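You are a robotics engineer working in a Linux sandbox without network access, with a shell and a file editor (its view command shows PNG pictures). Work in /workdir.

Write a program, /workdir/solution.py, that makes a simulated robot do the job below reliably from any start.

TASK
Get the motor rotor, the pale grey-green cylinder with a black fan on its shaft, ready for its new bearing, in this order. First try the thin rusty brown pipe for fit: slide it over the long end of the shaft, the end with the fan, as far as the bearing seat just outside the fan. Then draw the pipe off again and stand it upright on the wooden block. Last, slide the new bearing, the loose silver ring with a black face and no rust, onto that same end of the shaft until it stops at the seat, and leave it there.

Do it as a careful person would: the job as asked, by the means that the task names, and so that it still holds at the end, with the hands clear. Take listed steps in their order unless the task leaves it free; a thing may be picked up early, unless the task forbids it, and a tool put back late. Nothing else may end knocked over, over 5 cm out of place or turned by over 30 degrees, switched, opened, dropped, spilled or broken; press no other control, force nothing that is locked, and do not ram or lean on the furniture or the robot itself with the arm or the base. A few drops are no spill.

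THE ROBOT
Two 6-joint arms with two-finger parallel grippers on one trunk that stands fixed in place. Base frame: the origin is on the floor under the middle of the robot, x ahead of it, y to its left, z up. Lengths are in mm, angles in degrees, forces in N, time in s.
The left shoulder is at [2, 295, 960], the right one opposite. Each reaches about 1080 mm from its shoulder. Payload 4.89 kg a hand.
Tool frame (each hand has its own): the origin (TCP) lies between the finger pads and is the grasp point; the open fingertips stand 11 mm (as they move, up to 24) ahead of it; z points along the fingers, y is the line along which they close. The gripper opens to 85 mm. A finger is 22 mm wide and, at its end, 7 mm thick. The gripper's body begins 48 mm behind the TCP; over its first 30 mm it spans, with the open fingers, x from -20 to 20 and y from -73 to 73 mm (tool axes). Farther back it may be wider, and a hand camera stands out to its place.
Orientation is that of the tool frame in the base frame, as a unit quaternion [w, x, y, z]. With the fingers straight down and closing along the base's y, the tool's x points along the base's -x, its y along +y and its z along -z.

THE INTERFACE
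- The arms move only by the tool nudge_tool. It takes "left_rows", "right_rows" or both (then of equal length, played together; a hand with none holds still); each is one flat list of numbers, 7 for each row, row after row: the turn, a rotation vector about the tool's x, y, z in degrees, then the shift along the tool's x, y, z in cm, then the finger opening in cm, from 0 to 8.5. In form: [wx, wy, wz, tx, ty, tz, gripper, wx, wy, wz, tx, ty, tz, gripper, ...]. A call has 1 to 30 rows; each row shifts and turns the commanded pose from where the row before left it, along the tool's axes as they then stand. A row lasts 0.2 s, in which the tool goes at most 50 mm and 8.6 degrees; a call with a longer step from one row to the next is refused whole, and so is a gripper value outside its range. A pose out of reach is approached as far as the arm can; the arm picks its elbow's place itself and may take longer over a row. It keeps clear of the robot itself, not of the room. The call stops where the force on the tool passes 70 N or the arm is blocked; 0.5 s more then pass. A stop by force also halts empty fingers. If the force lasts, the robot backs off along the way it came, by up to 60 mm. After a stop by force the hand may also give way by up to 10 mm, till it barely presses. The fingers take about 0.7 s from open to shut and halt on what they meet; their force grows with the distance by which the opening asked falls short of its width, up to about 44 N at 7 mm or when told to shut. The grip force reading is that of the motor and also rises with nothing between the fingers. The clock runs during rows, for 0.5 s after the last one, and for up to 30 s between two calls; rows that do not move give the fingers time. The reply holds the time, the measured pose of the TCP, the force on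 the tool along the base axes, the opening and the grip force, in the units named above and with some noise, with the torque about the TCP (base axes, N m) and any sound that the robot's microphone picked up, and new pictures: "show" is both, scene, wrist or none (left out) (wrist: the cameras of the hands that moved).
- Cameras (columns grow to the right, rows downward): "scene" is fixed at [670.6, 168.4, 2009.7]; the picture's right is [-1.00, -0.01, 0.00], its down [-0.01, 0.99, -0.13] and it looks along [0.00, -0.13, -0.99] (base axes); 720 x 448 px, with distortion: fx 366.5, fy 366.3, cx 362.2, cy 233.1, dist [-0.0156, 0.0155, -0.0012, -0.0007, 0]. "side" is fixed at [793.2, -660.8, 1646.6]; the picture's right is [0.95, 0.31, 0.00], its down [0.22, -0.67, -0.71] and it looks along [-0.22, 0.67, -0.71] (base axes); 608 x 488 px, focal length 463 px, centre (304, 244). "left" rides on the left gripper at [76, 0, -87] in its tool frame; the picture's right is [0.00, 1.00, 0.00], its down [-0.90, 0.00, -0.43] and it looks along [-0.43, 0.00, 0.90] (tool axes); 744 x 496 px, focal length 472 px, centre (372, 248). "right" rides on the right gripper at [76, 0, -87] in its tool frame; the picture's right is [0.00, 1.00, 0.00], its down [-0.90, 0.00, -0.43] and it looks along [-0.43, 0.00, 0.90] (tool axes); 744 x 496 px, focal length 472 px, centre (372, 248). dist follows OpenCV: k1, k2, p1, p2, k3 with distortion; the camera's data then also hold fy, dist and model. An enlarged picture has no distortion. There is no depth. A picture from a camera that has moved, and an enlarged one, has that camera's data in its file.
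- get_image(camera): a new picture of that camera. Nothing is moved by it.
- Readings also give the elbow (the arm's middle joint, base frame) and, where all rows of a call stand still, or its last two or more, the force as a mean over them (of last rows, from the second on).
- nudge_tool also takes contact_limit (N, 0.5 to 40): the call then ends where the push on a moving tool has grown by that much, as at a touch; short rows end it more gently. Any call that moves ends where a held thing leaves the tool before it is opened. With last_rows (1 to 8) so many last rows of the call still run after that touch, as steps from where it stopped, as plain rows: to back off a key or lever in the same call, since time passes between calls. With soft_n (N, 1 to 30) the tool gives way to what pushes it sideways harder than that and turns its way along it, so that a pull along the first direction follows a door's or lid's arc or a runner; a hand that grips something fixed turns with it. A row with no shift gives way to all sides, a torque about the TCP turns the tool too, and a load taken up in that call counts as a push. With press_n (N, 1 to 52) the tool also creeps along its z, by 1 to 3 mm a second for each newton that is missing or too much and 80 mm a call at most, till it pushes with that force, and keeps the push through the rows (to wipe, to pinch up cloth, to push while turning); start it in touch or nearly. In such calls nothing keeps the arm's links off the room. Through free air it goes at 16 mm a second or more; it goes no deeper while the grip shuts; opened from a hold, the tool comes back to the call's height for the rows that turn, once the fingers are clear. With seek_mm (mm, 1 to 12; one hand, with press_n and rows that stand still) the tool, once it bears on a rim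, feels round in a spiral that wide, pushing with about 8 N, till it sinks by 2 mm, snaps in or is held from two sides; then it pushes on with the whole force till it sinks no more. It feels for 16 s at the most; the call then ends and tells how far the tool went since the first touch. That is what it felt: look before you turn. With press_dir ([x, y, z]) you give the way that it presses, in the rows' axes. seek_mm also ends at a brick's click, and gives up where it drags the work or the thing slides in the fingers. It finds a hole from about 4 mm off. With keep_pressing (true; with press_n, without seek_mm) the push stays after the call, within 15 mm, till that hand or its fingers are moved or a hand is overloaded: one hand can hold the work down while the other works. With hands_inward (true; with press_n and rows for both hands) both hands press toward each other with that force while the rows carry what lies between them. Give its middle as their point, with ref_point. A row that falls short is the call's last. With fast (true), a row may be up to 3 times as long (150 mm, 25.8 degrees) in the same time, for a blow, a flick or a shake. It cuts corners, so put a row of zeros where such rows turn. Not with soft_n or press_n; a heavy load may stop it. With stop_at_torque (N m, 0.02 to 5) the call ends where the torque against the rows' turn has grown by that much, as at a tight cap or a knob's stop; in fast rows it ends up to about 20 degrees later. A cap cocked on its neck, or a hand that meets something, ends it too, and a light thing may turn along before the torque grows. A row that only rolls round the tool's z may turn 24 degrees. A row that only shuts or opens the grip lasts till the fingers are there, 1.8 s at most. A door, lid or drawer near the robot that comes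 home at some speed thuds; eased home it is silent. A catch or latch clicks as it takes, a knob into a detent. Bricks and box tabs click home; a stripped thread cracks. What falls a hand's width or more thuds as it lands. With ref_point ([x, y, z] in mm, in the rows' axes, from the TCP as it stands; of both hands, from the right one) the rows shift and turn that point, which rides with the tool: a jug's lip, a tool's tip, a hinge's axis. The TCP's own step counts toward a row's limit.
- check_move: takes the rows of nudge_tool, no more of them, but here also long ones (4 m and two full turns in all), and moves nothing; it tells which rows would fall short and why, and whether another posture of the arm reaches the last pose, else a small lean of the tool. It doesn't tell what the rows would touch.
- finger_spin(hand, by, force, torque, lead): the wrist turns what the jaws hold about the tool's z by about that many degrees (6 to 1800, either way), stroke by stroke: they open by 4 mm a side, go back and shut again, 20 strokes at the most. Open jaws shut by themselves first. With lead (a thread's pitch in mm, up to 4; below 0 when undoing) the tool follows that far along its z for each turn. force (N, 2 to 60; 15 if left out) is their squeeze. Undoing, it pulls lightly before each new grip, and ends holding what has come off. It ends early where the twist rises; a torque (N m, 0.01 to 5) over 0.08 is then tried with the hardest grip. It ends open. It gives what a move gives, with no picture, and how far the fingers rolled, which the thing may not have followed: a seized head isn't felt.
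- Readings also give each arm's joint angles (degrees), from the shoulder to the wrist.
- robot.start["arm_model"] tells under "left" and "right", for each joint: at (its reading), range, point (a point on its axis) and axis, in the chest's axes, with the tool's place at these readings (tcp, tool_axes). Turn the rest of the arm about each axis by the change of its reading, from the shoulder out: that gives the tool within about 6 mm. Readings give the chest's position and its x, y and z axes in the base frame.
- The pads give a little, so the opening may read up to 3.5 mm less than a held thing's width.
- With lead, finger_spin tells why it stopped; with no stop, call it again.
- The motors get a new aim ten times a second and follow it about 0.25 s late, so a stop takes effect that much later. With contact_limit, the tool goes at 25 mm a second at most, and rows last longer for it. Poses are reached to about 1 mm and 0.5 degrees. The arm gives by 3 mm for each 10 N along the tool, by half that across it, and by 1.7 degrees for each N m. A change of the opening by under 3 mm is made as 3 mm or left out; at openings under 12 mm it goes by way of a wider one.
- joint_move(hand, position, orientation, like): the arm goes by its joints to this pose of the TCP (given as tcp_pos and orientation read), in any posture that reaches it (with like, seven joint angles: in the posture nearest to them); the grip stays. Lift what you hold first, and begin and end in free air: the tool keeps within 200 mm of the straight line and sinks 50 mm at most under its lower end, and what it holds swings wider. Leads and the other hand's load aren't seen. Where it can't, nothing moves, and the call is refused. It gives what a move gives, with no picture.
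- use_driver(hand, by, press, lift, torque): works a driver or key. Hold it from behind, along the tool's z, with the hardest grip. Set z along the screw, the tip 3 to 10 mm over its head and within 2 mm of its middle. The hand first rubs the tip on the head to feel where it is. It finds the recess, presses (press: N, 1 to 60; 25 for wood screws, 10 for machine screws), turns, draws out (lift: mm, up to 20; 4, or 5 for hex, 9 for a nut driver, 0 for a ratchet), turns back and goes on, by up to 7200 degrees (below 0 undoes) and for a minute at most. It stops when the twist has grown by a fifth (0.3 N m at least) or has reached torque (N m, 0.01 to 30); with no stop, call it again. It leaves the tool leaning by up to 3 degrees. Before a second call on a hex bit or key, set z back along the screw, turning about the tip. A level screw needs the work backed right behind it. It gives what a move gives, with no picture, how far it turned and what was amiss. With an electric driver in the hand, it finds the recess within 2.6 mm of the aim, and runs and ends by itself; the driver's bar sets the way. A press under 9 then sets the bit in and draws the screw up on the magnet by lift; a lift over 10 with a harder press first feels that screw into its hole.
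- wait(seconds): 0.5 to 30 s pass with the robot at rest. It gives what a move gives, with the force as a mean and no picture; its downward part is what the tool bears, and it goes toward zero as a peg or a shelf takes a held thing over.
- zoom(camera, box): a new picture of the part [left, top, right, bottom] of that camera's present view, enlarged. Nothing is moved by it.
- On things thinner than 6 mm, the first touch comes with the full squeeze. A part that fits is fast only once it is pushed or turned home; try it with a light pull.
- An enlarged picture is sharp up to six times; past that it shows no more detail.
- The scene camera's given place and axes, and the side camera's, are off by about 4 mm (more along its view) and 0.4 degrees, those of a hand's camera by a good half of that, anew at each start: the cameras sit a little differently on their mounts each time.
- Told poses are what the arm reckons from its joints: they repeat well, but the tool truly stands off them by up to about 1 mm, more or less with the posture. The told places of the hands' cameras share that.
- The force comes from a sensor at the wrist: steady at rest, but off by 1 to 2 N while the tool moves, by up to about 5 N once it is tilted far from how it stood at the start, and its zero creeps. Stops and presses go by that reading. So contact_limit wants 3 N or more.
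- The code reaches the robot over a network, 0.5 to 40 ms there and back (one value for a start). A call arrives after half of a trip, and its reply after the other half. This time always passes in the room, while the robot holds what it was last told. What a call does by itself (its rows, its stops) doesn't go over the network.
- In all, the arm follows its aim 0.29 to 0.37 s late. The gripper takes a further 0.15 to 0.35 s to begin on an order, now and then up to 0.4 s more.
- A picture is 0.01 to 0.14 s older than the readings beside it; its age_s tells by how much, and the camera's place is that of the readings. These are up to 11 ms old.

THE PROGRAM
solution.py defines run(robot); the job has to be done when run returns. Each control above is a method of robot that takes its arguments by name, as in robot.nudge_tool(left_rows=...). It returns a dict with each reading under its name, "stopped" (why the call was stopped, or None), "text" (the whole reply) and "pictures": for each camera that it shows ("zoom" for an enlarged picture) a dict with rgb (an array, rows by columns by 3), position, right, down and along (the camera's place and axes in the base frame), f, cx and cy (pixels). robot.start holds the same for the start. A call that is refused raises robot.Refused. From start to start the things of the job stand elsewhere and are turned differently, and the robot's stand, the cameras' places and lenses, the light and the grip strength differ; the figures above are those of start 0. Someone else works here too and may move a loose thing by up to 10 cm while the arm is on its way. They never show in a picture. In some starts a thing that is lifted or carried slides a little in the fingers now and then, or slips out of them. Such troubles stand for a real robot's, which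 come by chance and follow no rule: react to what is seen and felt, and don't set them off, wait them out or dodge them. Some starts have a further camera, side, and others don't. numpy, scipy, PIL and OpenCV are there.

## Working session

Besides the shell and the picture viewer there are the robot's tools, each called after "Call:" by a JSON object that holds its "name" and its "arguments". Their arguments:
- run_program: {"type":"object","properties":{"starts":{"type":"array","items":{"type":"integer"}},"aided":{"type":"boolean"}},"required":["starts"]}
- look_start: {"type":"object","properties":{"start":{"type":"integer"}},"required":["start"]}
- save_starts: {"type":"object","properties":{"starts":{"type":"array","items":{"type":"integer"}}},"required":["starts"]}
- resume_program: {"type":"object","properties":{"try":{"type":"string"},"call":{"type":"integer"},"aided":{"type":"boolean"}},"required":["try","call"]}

Start 0 reads:
clock: 0.0
left_tcp_pos: [365.9, 130.8, 1286.2]
left_orientation: [0.001, 0.0, 1.0, 0.0]
left_force: [0.0, 0.0, 0.0]
left_torque: [0.0, 0.0, 0.0]
left_width: 85.2
left_grip_force: 0.1
left_joint angles: [24.8, -8.7, 0.0, 76.5, 67.9, 90.0, 24.8]
left_elbow: [-1.3, 440.8, 1380.2]
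right_tcp_pos: [418.8, -221.6, 1265.6]
right_orientation: [0.0, 0.0, 1.0, -0.001]
right_force: [0.0, 0.0, 0.0]
right_torque: [0.0, 0.0, 0.0]
right_width: 85.2
right_grip_force: 0.1
right_joint angles: [9.9, -11.1, 0.0, 81.7, 70.5, 90.1, 9.9]
right_elbow: [-21.9, -427.1, 1377.0]
chest position: [-0.1, 0.0, 960.0]
chest axes: [[1.0, -0.0002, 0.0], [0.0002, 1.0, 0.0], [0.0, 0.0, 1.0]]
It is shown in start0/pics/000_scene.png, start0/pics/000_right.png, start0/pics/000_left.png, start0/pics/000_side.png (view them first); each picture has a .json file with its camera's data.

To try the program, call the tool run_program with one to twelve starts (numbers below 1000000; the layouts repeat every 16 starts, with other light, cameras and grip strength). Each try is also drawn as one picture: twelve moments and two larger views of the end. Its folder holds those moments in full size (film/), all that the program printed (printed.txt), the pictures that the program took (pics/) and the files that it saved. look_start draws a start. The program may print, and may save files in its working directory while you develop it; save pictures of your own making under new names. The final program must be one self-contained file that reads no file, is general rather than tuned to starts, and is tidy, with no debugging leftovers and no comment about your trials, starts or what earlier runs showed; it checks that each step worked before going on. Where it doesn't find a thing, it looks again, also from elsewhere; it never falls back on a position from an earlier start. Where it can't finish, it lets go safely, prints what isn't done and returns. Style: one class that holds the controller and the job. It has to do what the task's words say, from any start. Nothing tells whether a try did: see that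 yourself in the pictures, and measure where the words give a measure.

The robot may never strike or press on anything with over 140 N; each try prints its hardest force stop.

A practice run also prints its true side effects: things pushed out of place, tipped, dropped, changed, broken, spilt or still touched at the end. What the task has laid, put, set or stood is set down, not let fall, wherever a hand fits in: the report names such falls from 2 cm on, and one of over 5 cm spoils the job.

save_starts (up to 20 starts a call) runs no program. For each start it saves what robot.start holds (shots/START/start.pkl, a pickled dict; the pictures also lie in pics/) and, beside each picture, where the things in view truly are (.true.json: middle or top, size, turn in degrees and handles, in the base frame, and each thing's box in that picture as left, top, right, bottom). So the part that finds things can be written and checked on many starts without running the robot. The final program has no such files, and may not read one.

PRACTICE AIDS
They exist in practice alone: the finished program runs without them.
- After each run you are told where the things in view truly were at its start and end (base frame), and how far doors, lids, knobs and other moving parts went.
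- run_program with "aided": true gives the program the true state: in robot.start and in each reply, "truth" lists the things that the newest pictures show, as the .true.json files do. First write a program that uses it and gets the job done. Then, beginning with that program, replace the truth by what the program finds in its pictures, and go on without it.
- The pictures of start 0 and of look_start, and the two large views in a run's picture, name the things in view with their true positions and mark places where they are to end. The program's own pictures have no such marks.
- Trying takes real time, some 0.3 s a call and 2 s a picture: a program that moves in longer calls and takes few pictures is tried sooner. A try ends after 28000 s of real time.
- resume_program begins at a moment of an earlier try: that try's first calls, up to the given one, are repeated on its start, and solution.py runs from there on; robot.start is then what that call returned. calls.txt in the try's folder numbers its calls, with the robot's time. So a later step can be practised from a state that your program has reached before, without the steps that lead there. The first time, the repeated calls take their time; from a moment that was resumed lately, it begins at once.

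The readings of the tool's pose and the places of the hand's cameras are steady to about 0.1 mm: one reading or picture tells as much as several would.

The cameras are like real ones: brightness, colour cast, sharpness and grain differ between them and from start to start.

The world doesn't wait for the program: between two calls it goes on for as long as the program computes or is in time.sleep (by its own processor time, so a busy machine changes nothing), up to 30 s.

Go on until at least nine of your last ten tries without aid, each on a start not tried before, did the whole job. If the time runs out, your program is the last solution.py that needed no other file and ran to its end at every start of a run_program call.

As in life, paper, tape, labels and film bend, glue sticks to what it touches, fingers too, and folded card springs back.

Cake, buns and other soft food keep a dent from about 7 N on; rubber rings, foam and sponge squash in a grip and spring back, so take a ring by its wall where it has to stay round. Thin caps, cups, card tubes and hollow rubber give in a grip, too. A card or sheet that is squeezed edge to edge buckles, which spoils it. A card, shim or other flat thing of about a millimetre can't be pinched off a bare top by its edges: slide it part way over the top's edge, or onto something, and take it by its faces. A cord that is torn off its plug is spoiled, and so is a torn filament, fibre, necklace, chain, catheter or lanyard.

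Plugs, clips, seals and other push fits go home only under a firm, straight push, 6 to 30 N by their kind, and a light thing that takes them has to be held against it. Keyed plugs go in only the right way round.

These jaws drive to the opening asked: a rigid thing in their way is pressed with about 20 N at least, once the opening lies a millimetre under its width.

```bash
cd /workdir; ls -laR . | head -50; cat start0/pics/*.json; nproc; python3 -V; python3 -c "import cv2, scipy, numpy; print(cv2.__version__, scipy.__version__, numpy.__version__)"
```

```text
.:
total 16
drwxr-xr-x  4 agent agent 4096 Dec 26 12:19 .
drwxr-xr-x 22 root  root  4096 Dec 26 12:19 ..
drwxr-xr-x  2 agent agent 4096 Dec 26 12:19 pics
drwxr-xr-x  3 agent agent 4096 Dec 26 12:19 start0

./pics:
total 8
drwxr-xr-x 2 agent agent 4096 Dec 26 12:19 .
drwxr-xr-x 4 agent agent 4096 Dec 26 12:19 ..

./start0:
total 12
drwxr-xr-x 3 agent agent 4096 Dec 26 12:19 .
drwxr-xr-x 4 agent agent 4096 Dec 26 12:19 ..
drwxr-xr-x 2 agent agent 4096 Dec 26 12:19 pics

./start0/pics:
total 1948
drwxr-xr-x 2 agent agent   4096 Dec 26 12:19 .
drwxr-xr-x 3 agent agent   4096 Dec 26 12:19 ..
-rw-r--r-- 1 agent agent    191 Jan  1  1970 000_left.json
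-rw-r--r-- 1 agent agent 502729 Jan  1  1970 000_left.png
-rw-r--r-- 1 agent agent    196 Jan  1  1970 000_right.json
-rw-r--r-- 1 agent agent 547151 Jan  1  1970 000_right.png
-rw-r--r-- 1 agent agent    271 Jan  1  1970 000_scene.json
-rw-r--r-- 1 agent agent 473886 Jan  1  1970 000_scene.png
-rw-r--r-- 1 agent agent    195 Jan  1  1970 000_side.json
-rw-r--r-- 1 agent agent 442007 Jan  1  1970 000_side.png
{"position": [289.8, 131.1, 1373.0], "right": [0.0006, 1.0, 0.0], "down": [0.9022, -0.0006, 0.4313], "along": [0.4313, -0.0002, -0.9022], "f": 472.5, "cx": 372.0, "cy": 248.0, "age_s": 0.015}{"position": [343.2, -220.7, 1351.6], "right": [0.0007, 1.0, -0.0009], "down": [0.9028, -0.0002, 0.4301], "along": [0.4301, -0.0011, -0.9028], "f": 472.5, "cx": 372.0, "cy": 248.0, "age_s": 0.017}{"position": [670.6, 168.4, 2009.7], "right": [-1.0, -0.0059, 0.0], "down": [-0.0058, 0.9912, -0.132], "along": [0.0008, -0.132, -0.9912], "f": 366.5, "cx": 362.2, "cy": 233.1, "fy": 366.3, "dist": [-0.0156, 0.0155, -0.0012, -0.0007, 0], "model": "radial", "age_s": 0.04}{"position": [793.2, -660.8, 1646.6], "right": [0.9518, 0.3067, 0.0], "down": [0.217, -0.6736, -0.7065], "along": [-0.2167, 0.6724, -0.7077], "f": 463.2, "cx": 304.0, "cy": 244.0, "age_s": 0.038}2
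Python 3.13.15
4.12.0 1.16.1 2.3.5
```

View /workdir/start0/pics/000_scene.png

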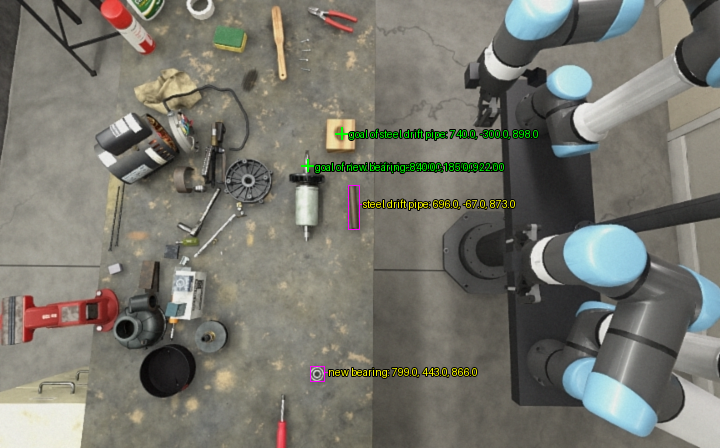

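View /workdir/start0/pics/000_side.png

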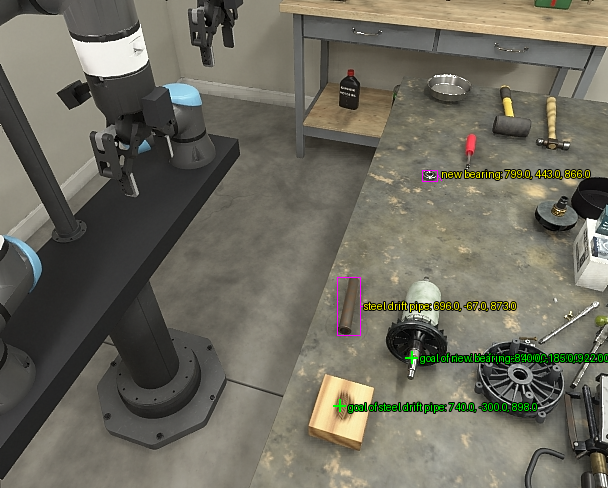

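View /workdir/start0/pics/000_right.png

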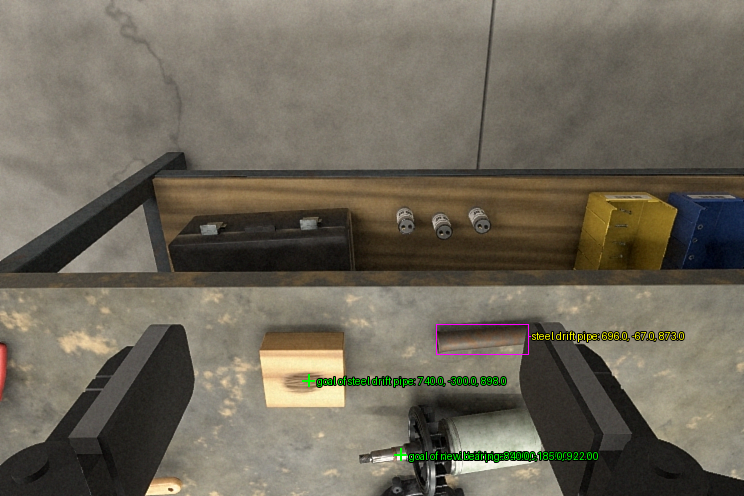

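View /workdir/start0/pics/000_left.png

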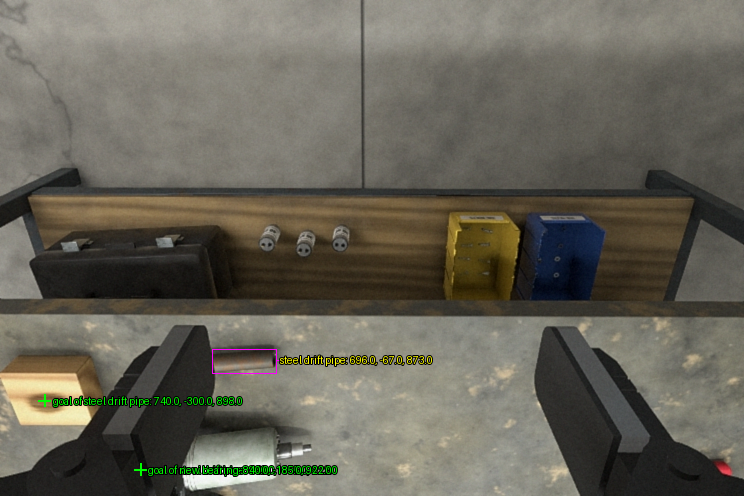

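Call:
{"name": "save_starts", "arguments": {"starts": [0,1,2,3,4,5,6,7,8,9,10,11,12,13,14,15]}}

```text
shots/0: start.pkl, pics/000_scene.true.json, pics/000_right.true.json, pics/000_left.true.json, pics/000_side.true.json
shots/1: start.pkl, pics/000_scene.true.json, pics/000_right.true.json, pics/000_left.true.json, pics/000_side.true.json
shots/2: start.pkl, pics/000_scene.true.json, pics/000_right.true.json, pics/000_left.true.json, pics/000_side.true.json
shots/3: start.pkl, pics/000_scene.true.json, pics/000_right.true.json, pics/000_left.true.json, pics/000_side.true.json
shots/4: start.pkl, pics/000_scene.true.json, pics/000_right.true.json, pics/000_left.true.json, pics/000_side.true.json
shots/5: start.pkl, pics/000_scene.true.json, pics/000_right.true.json, pics/000_left.true.json, pics/000_side.true.json
shots/6: start.pkl, pics/000_scene.true.json, pics/000_right.true.json, pics/000_left.true.json, pics/000_side.true.json
shots/7: start.pkl, pics/000_scene.true.json, pics/000_right.true.json, pics/000_left.true.json, pics/000_side.true.json
shots/8: start.pkl, pics/000_scene.true.json, pics/000_right.true.json, pics/000_left.true.json, pics/000_side.true.json
shots/9: start.pkl, pics/000_scene.true.json, pics/000_right.true.json, pics/000_left.true.json, pics/000_side.true.json
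shots/10: start.pkl, pics/000_scene.true.json, pics/000_right.true.json, pics/000_left.true.json, pics/000_side.true.json
shots/11: start.pkl, pics/000_scene.true.json, pics/000_right.true.json, pics/000_left.true.json, pics/000_side.true.json
shots/12: start.pkl, pics/000_scene.true.json, pics/000_right.true.json, pics/000_left.true.json, pics/000_side.true.json
shots/13: start.pkl, pics/000_scene.true.json, pics/000_right.true.json, pics/000_left.true.json, pics/000_side.true.json
shots/14: start.pkl, pics/000_scene.true.json, pics/000_right.true.json, pics/000_left.true.json, pics/000_side.true.json
shots/15: start.pkl, pics/000_scene.true.json, pics/000_right.true.json, pics/000_left.true.json, pics/000_side.true.json
```

```bash
cd /workdir; ls -R shots/0; for c in scene right left side; do cat shots/0/pics/000_$c.true.json; echo; done; python3 -c "
import pickle
s=pickle.load(open('shots/0/start.pkl','rb'))
for k,v in s.items():
    if k=='pictures':
        for c,p in v.items():
            print(c,{a:(b if a!='rgb' else b.shape) for a,b in p.items()})
    else: print(k,':',v)
"
```

```text
shots/0:
pics
start.pkl

shots/0/pics:
000_left.json
000_left.png
000_left.true.json
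000_right.json
000_right.png
000_right.true.json
000_scene.json
000_scene.png
000_scene.true.json
000_side.json
000_side.png
000_side.true.json
{"time_s": 0.0, "things": [{"name": "steel drift pipe", "centre": [696.0, -67.0, 873.0], "size": [28.0, 28.0, 135.0], "yaw": 0.0, "tilt": 89, "foot_top_z": [856.0, 890.0], "box": [348, 185, 359, 229]}, {"name": "front bearing seat", "top": [840.0, -185.0, 922.0], "size": [42.0, 42.0], "yaw": -90.0}, {"name": "hardwood block", "top": [740.0, -300.0, 898.0], "size": [90.0, 80.0], "yaw": -90.0}, {"name": "new bearing", "centre": [799.0, 443.0, 866.0], "size": [40.0, 40.0, 12.0], "yaw": -59.0, "tilt": 0, "foot_top_z": [860.0, 872.0], "box": [310, 366, 324, 381]}]}
{"time_s": 0.0, "things": [{"name": "steel drift pipe", "centre": [696.0, -67.0, 873.0], "size": [28.0, 28.0, 135.0], "yaw": 0.0, "tilt": 89, "foot_top_z": [856.0, 890.0], "box": [436, 324, 528, 354]}, {"name": "front bearing seat", "top": [840.0, -185.0, 922.0], "size": [42.0, 42.0], "yaw": -90.0}, {"name": "hardwood block", "top": [740.0, -300.0, 898.0], "size": [90.0, 80.0], "yaw": -90.0}, {"name": "new bearing", "centre": [799.0, 443.0, 866.0], "size": [40.0, 40.0, 12.0], "yaw": -59.0, "tilt": 0, "foot_top_z": [860.0, 872.0]}]}
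{"time_s": 0.0, "things": [{"name": "steel drift pipe", "centre": [696.0, -67.0, 873.0], "size": [28.0, 28.0, 135.0], "yaw": 0.0, "tilt": 89, "foot_top_z": [856.0, 890.0], "box": [212, 349, 276, 373]}, {"name": "front bearing seat", "top": [840.0, -185.0, 922.0], "size": [42.0, 42.0], "yaw": -90.0}, {"name": "hardwood block", "top": [740.0, -300.0, 898.0], "size": [90.0, 80.0], "yaw": -90.0}, {"name": "new bearing", "centre": [799.0, 443.0, 866.0], "size": [40.0, 40.0, 12.0], "yaw": -59.0, "tilt": 0, "foot_top_z": [860.0, 872.0]}]}
{"time_s": 0.0, "things": [{"name": "steel drift pipe", "centre": [696.0, -67.0, 873.0], "size": [28.0, 28.0, 135.0], "yaw": 0.0, "tilt": 89, "foot_top_z": [856.0, 890.0], "box": [337, 277, 360, 335]}, {"name": "front bearing seat", "top": [840.0, -185.0, 922.0], "size": [42.0, 42.0], "yaw": -90.0}, {"name": "hardwood block", "top": [740.0, -300.0, 898.0], "size": [90.0, 80.0], "yaw": -90.0}, {"name": "new bearing", "centre": [799.0, 443.0, 866.0], "size": [40.0, 40.0, 12.0], "yaw": -59.0, "tilt": 0, "foot_top_z": [860.0, 872.0], "box": [422, 170, 437, 181]}]}
stopped : None
text : clock: 0.0
left_tcp_pos: [365.9, 130.8, 1286.2]
left_orientation: [0.001, 0.0, 1.0, 0.0]
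left_force: [0.0, 0.0, 0.0]
left_torque: [0.0, 0.0, 0.0]
left_width: 85.2
left_grip_force: 0.1
left_joint angles: [24.8, -8.7, 0.0, 76.5, 67.9, 90.0, 24.8]
left_elbow: [-1.3, 440.8, 1380.2]
right_tcp_pos: [418.8, -221.6, 1265.6]
right_orientation: [0.0, 0.0, 1.0, -0.001]
right_force: [0.0, 0.0, 0.0]
right_torque: [0.0, 0.0, 0.0]
right_width: 85.2
right_grip_force: 0.1
right_joint angles: [9.9, -11.1, 0.0, 81.7, 70.5, 90.1, 9.9]
right_elbow: [-21.9, -427.1, 1377.0]
chest position: [-0.1, 0.0, 960.0]
chest axes: [[1.0, -0.0002, 0.0], [0.0002, 1.0, 0.0], [0.0, 0.0, 1.0]]
clock : 0.0
left_tcp_pos : [365.9, 130.8, 1286.2]
left_orientation : [0.001, 0.0, 1.0, 0.0]
left_force : [0.0, 0.0, 0.0]
left_torque : [0.0, 0.0, 0.0]
left_width : 85.2
left_grip_force : 0.1
left_joint angles : [24.8, -8.7, 0.0, 76.5, 67.9, 90.0, 24.8]
left_elbow : [-1.3, 440.8, 1380.2]
right_tcp_pos : [418.8, -221.6, 1265.6]
right_orientation : [0.0, 0.0, 1.0, -0.001]
right_force : [0.0, 0.0, 0.0]
right_torque : [0.0, 0.0, 0.0]
right_width : 85.2
right_grip_force : 0.1
right_joint angles : [9.9, -11.1, 0.0, 81.7, 70.5, 90.1, 9.9]
right_elbow : [-21.9, -427.1, 1377.0]
chest position : [-0.1, 0.0, 960.0]
chest axes : [[1.0, -0.0002, 0.0], [0.0002, 1.0, 0.0], [0.0, 0.0, 1.0]]
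scene {'position': array([ 670.6,  168.4, 2009.7]), 'right': array([-1.    , -0.0059,  0.    ]), 'down': array([-0.0058,  0.9912, -0.132 ]), 'along': array([ 8.000e-04, -1.320e-01, -9.912e-01]), 'f': 366.5, 'cx': 362.2, 'cy': 233.1, 'fy': 366.3, 'dist': array([-0.0156,  0.0155, -0.0012, -0.0007,  0.    ]), 'model': 'radial', 'age_s': 0.04, 'rgb': (448, 720, 3)}
right {'position': array([ 343.2, -220.7, 1351.6]), 'right': array([ 7.e-04,  1.e+00, -9.e-04]), 'down': array([ 9.028e-01, -2.000e-04,  4.301e-01]), 'along': array([ 0.4301, -0.0011, -0.9028]), 'f': 472.5, 'cx': 372.0, 'cy': 248.0, 'age_s': 0.017, 'rgb': (496, 744, 3)}
left {'position': array([ 289.8,  131.1, 1373. ]), 'right': array([6.e-04, 1.e+00, 0.e+00]), 'down': array([ 9.022e-01, -6.000e-04,  4.313e-01]), 'along': array([ 4.313e-01, -2.000e-04, -9.022e-01]), 'f': 472.5, 'cx': 372.0, 'cy': 248.0, 'age_s': 0.015, 'rgb': (496, 744, 3)}
side {'position': array([ 793.2, -660.8, 1646.6]), 'right': array([0.9518, 0.3067, 0.    ]), 'down': array([ 0.217 , -0.6736, -0.7065]), 'along': array([-0.2167,  0.6724, -0.7077]), 'f': 463.2, 'cx': 304.0, 'cy': 244.0, 'age_s': 0.038, 'rgb': (488, 608, 3)}
arm_model : {'left': {'at': [24.81, -8.73, 0.0, 76.54, 67.88, 90.01, 24.85], 'range': [[-170.0, 170.0], [-95.0, 112.0], [0.0, 0.0], [2.0, 164.0], [-66.0, 273.0], [-170.0, 170.0], [-175.0, 175.0]], 'point': [[60.0, 420.0, 0.0], [2.1, 294.7, 0.0], [2.1, 294.7, 0.0], [-1.5, 440.7, 420.1], [328.0, 288.4, 568.1], [274.7, 173.2, 568.1], [365.6, 131.2, 468.3]], 'axis': [[0.0, 0.0, -1.0], [0.4196, 0.9077, 0.0], [0.0, 0.0, 0.0], [0.4196, 0.9077, 0.0], [-0.4196, -0.9077, 0.0], [0.9077, -0.4196, 0.0013], [-0.0013, 0.0004, 1.0]], 'slides': [False, False, False, False, False, False, False], 'tcp': [365.8, 131.1, 326.2], 'tool_axes': [[-1.0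, -0.0007, -0.0013], [-0.0007, 1.0, -0.0004], [0.0013, -0.0004, -1.0]]}, 'right': {'at': [9.93, -11.12, 0.0, 81.66, 70.52, 90.07, 9.91], 'range': [[-170.0, 170.0], [-95.0, 112.0], [0.0, 0.0], [2.0, 164.0], [-66.0, 273.0], [-170.0, 170.0], [-175.0, 175.0]], 'point': [[60.0, -420.0, 0.0], [36.2, -284.1, 0.0], [36.2, -284.1, 0.0], [-21.9, -427.2, 417.0], [342.1, -363.5, 547.6], [320.2, -238.4, 547.6], [418.7, -221.3, 447.6]], 'axis': [[0.0, 0.0, 1.0], [-0.1725, 0.985, 0.0], [0.0, 0.0, 0.0], [-0.1725, 0.985, 0.0], [0.1725, -0.985, 0.0], [-0.985, -0.1725, 0.0003], [-0.0001, -0.0012, -1.0]], 'slides': [False, False, False, False, False, False, False], 'tcp': [418.7, -221.4, 305.5], 'tool_axes': [[-1.0, -0.0003, 0.0001], [-0.0003, 1.0, -0.0012], [-0.0001, -0.0012, -1.0]]}}
```

```bash
cd /workdir; python3 -c "
import pickle,json
for i in range(16):
    s=pickle.load(open(f'shots/{i}/start.pkl','rb'))
    t=json.load(open(f'shots/{i}/pics/000_scene.true.json'))
    print(i, list(s['pictures']), s['left_tcp_pos'], s['right_tcp_pos'], s['chest position'], s['pictures']['scene']['position'], s['pictures']['scene']['f'],s['pictures']['scene']['rgb'].shape, s['pictures']['left']['f'],s['pictures']['left']['rgb'].shape)
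    for th in t['things']: print('    ',{k:v for k,v in th.items()})
"
python3 -c "
import pickle,cv2,numpy as np
for g in range(4):
    ims=[]
    for i in range(4*g,4*g+4):
        s=pickle.load(open(f'/workdir/shots/{i}/start.pkl','rb'))
        im=cv2.resize(s['pictures']['scene']['rgb'][:,:,::-1],(900,560),interpolation=cv2.INTER_CUBIC).copy()
        cv2.putText(im,str(i),(10,30),0,1,(0,255,255),2)
        ims.append(im)
    cv2.imwrite(f'/tmp/sc{g}.png',np.vstack([np.hstack(ims[:2]),np.hstack(ims[2:])]))
"
```

```text
0 ['scene', 'right', 'left', 'side'] [365.9, 130.8, 1286.2] [418.8, -221.6, 1265.6] [-0.1, 0.0, 960.0] [ 670.6  168.4 2009.7] 366.5 (448, 720, 3) 472.5 (496, 744, 3)
     {'name': 'steel drift pipe', 'centre': [696.0, -67.0, 873.0], 'size': [28.0, 28.0, 135.0], 'yaw': 0.0, 'tilt': 89, 'foot_top_z': [856.0, 890.0], 'box': [348, 185, 359, 229]}
     {'name': 'front bearing seat', 'top': [840.0, -185.0, 922.0], 'size': [42.0, 42.0], 'yaw': -90.0}
     {'name': 'hardwood block', 'top': [740.0, -300.0, 898.0], 'size': [90.0, 80.0], 'yaw': -90.0}
     {'name': 'new bearing', 'centre': [799.0, 443.0, 866.0], 'size': [40.0, 40.0, 12.0], 'yaw': -59.0, 'tilt': 0, 'foot_top_z': [860.0, 872.0], 'box': [310, 366, 324, 381]}
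1 ['scene', 'right', 'left', 'side'] [506.4, 240.2, 1230.8] [510.1, -232.3, 1214.1] [-0.0, -0.0, 960.0] [ 393.5  131.  1986.9] 602.2 (448, 720, 3) 472.5 (496, 744, 3)
     {'name': 'steel drift pipe', 'centre': [646.0, -67.0, 873.0], 'size': [28.0, 28.0, 135.0], 'yaw': 0.0, 'tilt': 89, 'foot_top_z': [856.0, 890.0], 'box': [397, 255, 468, 292]}
     {'name': 'front bearing seat', 'top': [790.0, -185.0, 922.0], 'size': [42.0, 42.0], 'yaw': -90.0}
     {'name': 'hardwood block', 'top': [690.0, -300.0, 898.0], 'size': [90.0, 80.0], 'yaw': -90.0}
     {'name': 'new bearing', 'centre': [896.0, 423.0, 866.0], 'size': [40.0, 40.0, 12.0], 'yaw': 111.0, 'tilt': 0, 'foot_top_z': [860.0, 872.0], 'box': [146, 208, 168, 228]}
     {'name': 'hardwood block', 'centre': [690.0, -300.0, 879.0], 'size': [100.0, 90.0, 38.0], 'yaw': -90.0, 'tilt': 0, 'foot_top_z': [860.0, 898.0], 'box': [506, 192, 574, 251]}
     {'name': 'motor rotor', 'centre': [790.0, -95.0, 907.0], 'size': [110.0, 110.0, 279.0], 'yaw': -90.0, 'tilt': 81, 'foot_top_z': [830.0, 984.0], 'box': [355, 159, 496, 225]}
2 ['scene', 'right', 'left', 'side'] [512.6, 226.8, 1191.6] [357.8, -149.7, 1286.5] [-0.0, -0.1, 959.9] [ 650.3 -110.8 2008.6] 396.9 (448, 720, 3) 472.5 (496, 744, 3)
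     {'name': 'steel drift pipe', 'centre': [646.0, -67.0, 873.0], 'size': [28.0, 28.0, 135.0], 'yaw': 0.0, 'tilt': 89, 'foot_top_z': [856.0, 890.0], 'box': [355, 267, 374, 316]}
     {'name': 'front bearing seat', 'top': [790.0, -185.0, 922.0], 'size': [42.0, 42.0], 'yaw': -90.0}
     {'name': 'hardwood block', 'top': [690.0, -300.0, 898.0], 'size': [90.0, 80.0], 'yaw': -90.0}
     {'name': 'new bearing', 'centre': [754.0, 488.0, 866.0], 'size': [40.0, 40.0, 12.0], 'yaw': 88.0, 'tilt': 0, 'foot_top_z': [860.0, 872.0], 'box': [445, 121, 459, 135]}
3 ['scene', 'right', 'left', 'side'] [374.0, 102.8, 1235.2] [509.5, -233.8, 1192.7] [-0.1, 0.0, 960.0] [ 778.9   -6.6 1993. ] 602.2 (448, 720, 3) 472.5 (496, 744, 3)
     {'name': 'steel drift pipe', 'centre': [696.0, -67.0, 873.0], 'size': [28.0, 28.0, 135.0], 'yaw': 0.0, 'tilt': 89, 'foot_top_z': [856.0, 890.0], 'box': [271, 219, 334, 279]}
     {'name': 'front bearing seat', 'top': [840.0, -185.0, 922.0], 'size': [42.0, 42.0], 'yaw': -90.0}
     {'name': 'hardwood block', 'top': [740.0, -300.0, 898.0], 'size': [90.0, 80.0], 'yaw': -90.0}
     {'name': 'new bearing', 'centre': [926.0, 313.0, 866.0], 'size': [40.0, 40.0, 12.0], 'yaw': -89.0, 'tilt': 0, 'foot_top_z': [860.0, 872.0], 'box': [526, 207, 549, 229]}
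     {'name': 'hardwood block', 'centre': [740.0, -300.0, 879.0], 'size': [100.0, 90.0, 38.0], 'yaw': -90.0, 'tilt': 0, 'foot_top_z': [860.0, 898.0], 'box': [179, 310, 255, 384]}
4 ['scene', 'right', 'left', 'side'] [381.9, 71.7, 1289.8] [486.9, -277.6, 1243.6] [0.0, 0.1, 960.0] [ 796.2  -31.4 1930.1] 568.7 (448, 720, 3) 472.5 (496, 744, 3)
     {'name': 'steel drift pipe', 'centre': [696.0, -117.0, 873.0], 'size': [28.0, 28.0, 135.0], 'yaw': 0.0, 'tilt': 89, 'foot_top_z': [856.0, 890.0], 'box': [284, 315, 359, 331]}
     {'name': 'front bearing seat', 'top': [840.0, -235.0, 922.0], 'size': [42.0, 42.0], 'yaw': -90.0}
     {'name': 'hardwood block', 'top': [740.0, -350.0, 898.0], 'size': [90.0, 80.0], 'yaw': -90.0}
     {'name': 'new bearing', 'centre': [671.0, 242.0, 866.0], 'size': [40.0, 40.0, 12.0], 'yaw': 107.0, 'tilt': 0, 'foot_top_z': [860.0, 872.0], 'box': [505, 322, 528, 343]}
     {'name': 'hardwood block', 'centre': [740.0, -350.0, 879.0], 'size': [100.0, 90.0, 38.0], 'yaw': -90.0, 'tilt': 0, 'foot_top_z': [860.0, 898.0], 'box': [157, 304, 226, 361]}
5 ['scene', 'right', 'left', 'side'] [558.6, 285.3, 1187.9] [431.5, -196.3, 1238.6] [0.0, -0.1, 960.1] [ 901.3   28.5 1959.3] 570.7 (448, 720, 3) 472.5 (496, 744, 3)
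     {'name': 'steel drift pipe', 'centre': [746.0, -17.0, 873.0], 'size': [28.0, 28.0, 135.0], 'yaw': 0.0, 'tilt': 89, 'foot_top_z': [856.0, 890.0], 'box': [273, 275, 345, 318]}
     {'name': 'front bearing seat', 'top': [890.0, -135.0, 922.0], 'size': [42.0, 42.0], 'yaw': -90.0}
     {'name': 'hardwood block', 'top': [790.0, -250.0, 898.0], 'size': [90.0, 80.0], 'yaw': -90.0}
     {'name': 'new bearing', 'centre': [785.0, 459.0, 866.0], 'size': [40.0, 40.0, 12.0], 'yaw': -164.0, 'tilt': 0, 'foot_top_z': [860.0, 872.0], 'box': [535, 222, 558, 243]}
     {'name': 'new bearing inner race', 'centre': [785.0, 459.0, 866.0], 'moves': 'turns', 'axis': [0.0, 0.0, 1.0], 'pivot': [785.0, 459.0, 866.0], 'now': 0.0, 'shut_open': [0.0, 360.0], 'box': [541, 226, 554, 238]}
6 ['scene', 'right', 'left', 'side'] [371.4, 112.4, 1262.4] [493.1, -267.4, 1205.3] [-0.1, 0.1, 960.0] [ 887.1 -246.2 1879.8] 416.4 (448, 720, 3) 472.5 (496, 744, 3)
     {'name': 'steel drift pipe', 'centre': [696.0, -117.0, 873.0], 'size': [28.0, 28.0, 135.0], 'yaw': 0.0, 'tilt': 89, 'foot_top_z': [856.0, 890.0], 'box': [330, 283, 378, 328]}
     {'name': 'front bearing seat', 'top': [840.0, -235.0, 922.0], 'size': [42.0, 42.0], 'yaw': -90.0}
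     {'name': 'hardwood block', 'top': [740.0, -350.0, 898.0], 'size': [90.0, 80.0], 'yaw': -90.0}
     {'name': 'new bearing', 'centre': [735.0, 225.0, 866.0], 'size': [40.0, 40.0, 12.0], 'yaw': 4.0, 'tilt': 0, 'foot_top_z': [860.0, 872.0], 'box': [460, 232, 476, 248]}
     {'name': 'hardwood block', 'centre': [740.0, -350.0, 879.0], 'size': [100.0, 90.0, 38.0], 'yaw': -90.0, 'tilt': 0, 'foot_top_z': [860.0, 898.0], 'box': [253, 349, 313, 411]}
7 ['scene', 'right', 'left', 'side'] [459.5, 116.8, 1226.6] [487.8, -276.4, 1185.2] [0.0, -0.1, 959.9] [ 354.7 -177.8 1869.3] 546.3 (448, 720, 3) 472.5 (496, 744, 3)
     {'name': 'steel drift pipe', 'centre': [646.0, -67.0, 873.0], 'size': [28.0, 28.0, 135.0], 'yaw': 0.0, 'tilt': 89, 'foot_top_z': [856.0, 890.0], 'box': [374, 228, 442, 276]}
     {'name': 'front bearing seat', 'top': [790.0, -185.0, 922.0], 'size': [42.0, 42.0], 'yaw': -90.0}
     {'name': 'hardwood block', 'top': [690.0, -300.0, 898.0], 'size': [90.0, 80.0], 'yaw': -90.0}
     {'name': 'new bearing', 'centre': [664.0, 268.0, 866.0], 'size': [40.0, 40.0, 12.0], 'yaw': 21.0, 'tilt': 0, 'foot_top_z': [860.0, 872.0], 'box': [270, 138, 291, 159]}
     {'name': 'hardwood block', 'centre': [690.0, -300.0, 879.0], 'size': [100.0, 90.0, 38.0], 'yaw': -90.0, 'tilt': 0, 'foot_top_z': [860.0, 898.0], 'box': [486, 270, 560, 327]}
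     {'name': 'new bearing inner race', 'centre': [664.0, 268.0, 866.0], 'moves': 'turns', 'axis': [0.0, 0.0, 1.0], 'pivot': [664.0, 268.0, 866.0], 'now': 0.0, 'shut_open': [0.0, 360.0], 'box': [274, 143, 286, 153]}
8 ['scene', 'right', 'left', 'side'] [361.4, 140.7, 1289.1] [492.9, -267.1, 1237.5] [-0.0, 0.0, 959.8] [ 796.4  248.5 2028.1] 374.9 (448, 720, 3) 472.5 (496, 744, 3)
     {'name': 'steel drift pipe', 'centre': [746.0, -117.0, 873.0], 'size': [28.0, 28.0, 135.0], 'yaw': 0.0, 'tilt': 89, 'foot_top_z': [856.0, 890.0], 'box': [303, 185, 334, 224]}
     {'name': 'front bearing seat', 'top': [890.0, -235.0, 922.0], 'size': [42.0, 42.0], 'yaw': -90.0}
     {'name': 'hardwood block', 'top': [790.0, -350.0, 898.0], 'size': [90.0, 80.0], 'yaw': -90.0}
     {'name': 'new bearing', 'centre': [784.0, 487.0, 866.0], 'size': [40.0, 40.0, 12.0], 'yaw': 144.0, 'tilt': 0, 'foot_top_z': [860.0, 872.0], 'box': [402, 376, 416, 392]}
9 ['scene', 'right', 'left', 'side'] [376.8, 94.0, 1267.0] [421.3, -217.8, 1274.8] [0.0, -0.0, 960.0] [ 703.4 -274.4 1904. ] 423.5 (448, 720, 3) 472.5 (496, 744, 3)
     {'name': 'steel drift pipe', 'centre': [696.0, -67.0, 873.0], 'size': [28.0, 28.0, 135.0], 'yaw': 0.0, 'tilt': 89, 'foot_top_z': [856.0, 890.0], 'box': [373, 249, 394, 305]}
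     {'name': 'front bearing seat', 'top': [840.0, -185.0, 922.0], 'size': [42.0, 42.0], 'yaw': -90.0}
     {'name': 'hardwood block', 'top': [740.0, -300.0, 898.0], 'size': [90.0, 80.0], 'yaw': -90.0}
     {'name': 'new bearing', 'centre': [698.0, 314.0, 866.0], 'size': [40.0, 40.0, 12.0], 'yaw': -1.0, 'tilt': 0, 'foot_top_z': [860.0, 872.0], 'box': [417, 139, 432, 154]}
10 ['scene', 'right', 'left', 'side'] [526.9, 191.1, 1183.8] [369.3, -119.2, 1286.6] [-0.0, -0.2, 960.1] [ 873.  -135.2 2264. ] 602.2 (448, 720, 3) 472.5 (496, 744, 3)
     {'name': 'steel drift pipe', 'centre': [696.0, -17.0, 873.0], 'size': [28.0, 28.0, 135.0], 'yaw': 0.0, 'tilt': 89, 'foot_top_z': [856.0, 890.0], 'box': [333, 271, 385, 317]}
     {'name': 'front bearing seat', 'top': [840.0, -135.0, 922.0], 'size': [42.0, 42.0], 'yaw': -90.0}
     {'name': 'hardwood block', 'top': [740.0, -250.0, 898.0], 'size': [90.0, 80.0], 'yaw': -90.0}
     {'name': 'new bearing', 'centre': [702.0, 365.0, 866.0], 'size': [40.0, 40.0, 12.0], 'yaw': -58.0, 'tilt': 0, 'foot_top_z': [860.0, 872.0], 'box': [482, 197, 499, 214]}
     {'name': 'new bearing inner race', 'centre': [702.0, 365.0, 866.0], 'moves': 'turns', 'axis': [0.0, 0.0, 1.0], 'pivot': [702.0, 365.0, 866.0], 'now': 0.0, 'shut_open': [0.0, 360.0], 'box': [486, 200, 496, 210]}
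11 ['scene', 'right', 'left', 'side'] [437.3, 184.3, 1264.1] [515.6, -219.9, 1188.4] [-0.2, -0.0, 960.1] [ 698.7 -246.5 1930.3] 472.5 (448, 720, 3) 472.5 (496, 744, 3)
     {'name': 'steel drift pipe', 'centre': [696.0, -67.0, 873.0], 'size': [28.0, 28.0, 135.0], 'yaw': 0.0, 'tilt': 89, 'foot_top_z': [856.0, 890.0], 'box': [365, 243, 377, 304]}
     {'name': 'front bearing seat', 'top': [840.0, -185.0, 922.0], 'size': [42.0, 42.0], 'yaw': -90.0}
     {'name': 'hardwood block', 'top': [740.0, -300.0, 898.0], 'size': [90.0, 80.0], 'yaw': -90.0}
     {'name': 'new bearing', 'centre': [866.0, 291.0, 866.0], 'size': [40.0, 40.0, 12.0], 'yaw': 74.0, 'tilt': 0, 'foot_top_z': [860.0, 872.0], 'box': [449, 131, 466, 148]}
     {'name': 'hardwood block', 'centre': [740.0, -300.0, 879.0], 'size': [100.0, 90.0, 38.0], 'yaw': -90.0, 'tilt': 0, 'foot_top_z': [860.0, 898.0], 'box': [355, 357, 403, 412]}
12 ['scene', 'right', 'left', 'side'] [461.4, 109.8, 1190.6] [474.2, -298.9, 1183.9] [0.2, 0.1, 960.1] [ 602.3   44.4 1981.7] 487.7 (448, 720, 3) 472.5 (496, 744, 3)
     {'name': 'steel drift pipe', 'centre': [696.0, -117.0, 873.0], 'size': [28.0, 28.0, 135.0], 'yaw': 0.0, 'tilt': 89, 'foot_top_z': [856.0, 890.0], 'box': [371, 197, 423, 243]}
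     {'name': 'front bearing seat', 'top': [840.0, -235.0, 922.0], 'size': [42.0, 42.0], 'yaw': -90.0}
     {'name': 'hardwood block', 'top': [740.0, -350.0, 898.0], 'size': [90.0, 80.0], 'yaw': -90.0}
     {'name': 'new bearing', 'centre': [830.0, 326.0, 866.0], 'size': [40.0, 40.0, 12.0], 'yaw': -57.0, 'tilt': 0, 'foot_top_z': [860.0, 872.0], 'box': [192, 271, 212, 289]}
     {'name': 'hardwood block', 'centre': [740.0, -350.0, 879.0], 'size': [100.0, 90.0, 38.0], 'yaw': -90.0, 'tilt': 0, 'foot_top_z': [860.0, 898.0], 'box': [439, 120, 499, 178]}
13 ['scene', 'right', 'left', 'side'] [527.8, 188.5, 1181.2] [440.5, -175.5, 1240.7] [0.1, -0.0, 959.9] [ 855.7  132.3 1970.7] 539.5 (448, 720, 3) 472.5 (496, 744, 3)
     {'name': 'steel drift pipe', 'centre': [696.0, -67.0, 873.0], 'size': [28.0, 28.0, 135.0], 'yaw': 0.0, 'tilt': 89, 'foot_top_z': [856.0, 890.0], 'box': [258, 264, 325, 291]}
     {'name': 'front bearing seat', 'top': [840.0, -185.0, 922.0], 'size': [42.0, 42.0], 'yaw': -90.0}
     {'name': 'hardwood block', 'top': [740.0, -300.0, 898.0], 'size': [90.0, 80.0], 'yaw': -90.0}
     {'name': 'new bearing', 'centre': [784.0, 430.0, 866.0], 'size': [40.0, 40.0, 12.0], 'yaw': -27.0, 'tilt': 0, 'foot_top_z': [860.0, 872.0], 'box': [504, 388, 527, 409]}
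14 ['scene', 'right', 'left', 'side'] [439.2, 179.3, 1252.6] [524.1, -198.5, 1188.0] [-0.2, 0.1, 960.0] [ 873.7  363.3 1945.4] 393.9 (448, 720, 3) 472.5 (496, 744, 3)
     {'name': 'steel drift pipe', 'centre': [696.0, -67.0, 873.0], 'size': [28.0, 28.0, 135.0], 'yaw': 0.0, 'tilt': 89, 'foot_top_z': [856.0, 890.0], 'box': [307, 186, 343, 225]}
     {'name': 'front bearing seat', 'top': [840.0, -185.0, 922.0], 'size': [42.0, 42.0], 'yaw': -90.0}
     {'name': 'hardwood block', 'top': [740.0, -300.0, 898.0], 'size': [90.0, 80.0], 'yaw': -90.0}
     {'name': 'new bearing', 'centre': [942.0, 399.0, 866.0], 'size': [40.0, 40.0, 12.0], 'yaw': 159.0, 'tilt': 0, 'foot_top_z': [860.0, 872.0], 'box': [340, 387, 355, 405]}
     {'name': 'hardwood block', 'centre': [740.0, -300.0, 879.0], 'size': [100.0, 90.0, 38.0], 'yaw': -90.0, 'tilt': 0, 'foot_top_z': [860.0, 898.0], 'box': [248, 134, 293, 177]}
     {'name': 'motor rotor', 'centre': [840.0, -95.0, 907.0], 'size': [110.0, 110.0, 279.0], 'yaw': -90.0, 'tilt': 81, 'foot_top_z': [830.0, 984.0], 'box': [248, 180, 305, 262]}
15 ['scene', 'right', 'left', 'side'] [453.6, 138.9, 1233.7] [435.8, -187.6, 1237.9] [0.1, 0.1, 960.0] [ 741.6  -18.6 1961.9] 489.6 (448, 720, 3) 472.5 (496, 744, 3)
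     {'name': 'steel drift pipe', 'centre': [696.0, -67.0, 873.0], 'size': [28.0, 28.0, 135.0], 'yaw': 0.0, 'tilt': 89, 'foot_top_z': [856.0, 890.0], 'box': [301, 252, 356, 299]}
     {'name': 'front bearing seat', 'top': [840.0, -185.0, 922.0], 'size': [42.0, 42.0], 'yaw': -90.0}
     {'name': 'hardwood block', 'top': [740.0, -300.0, 898.0], 'size': [90.0, 80.0], 'yaw': -90.0}
     {'name': 'new bearing', 'centre': [896.0, 281.0, 866.0], 'size': [40.0, 40.0, 12.0], 'yaw': -46.0, 'tilt': 0, 'foot_top_z': [860.0, 872.0], 'box': [498, 258, 517, 276]}
```

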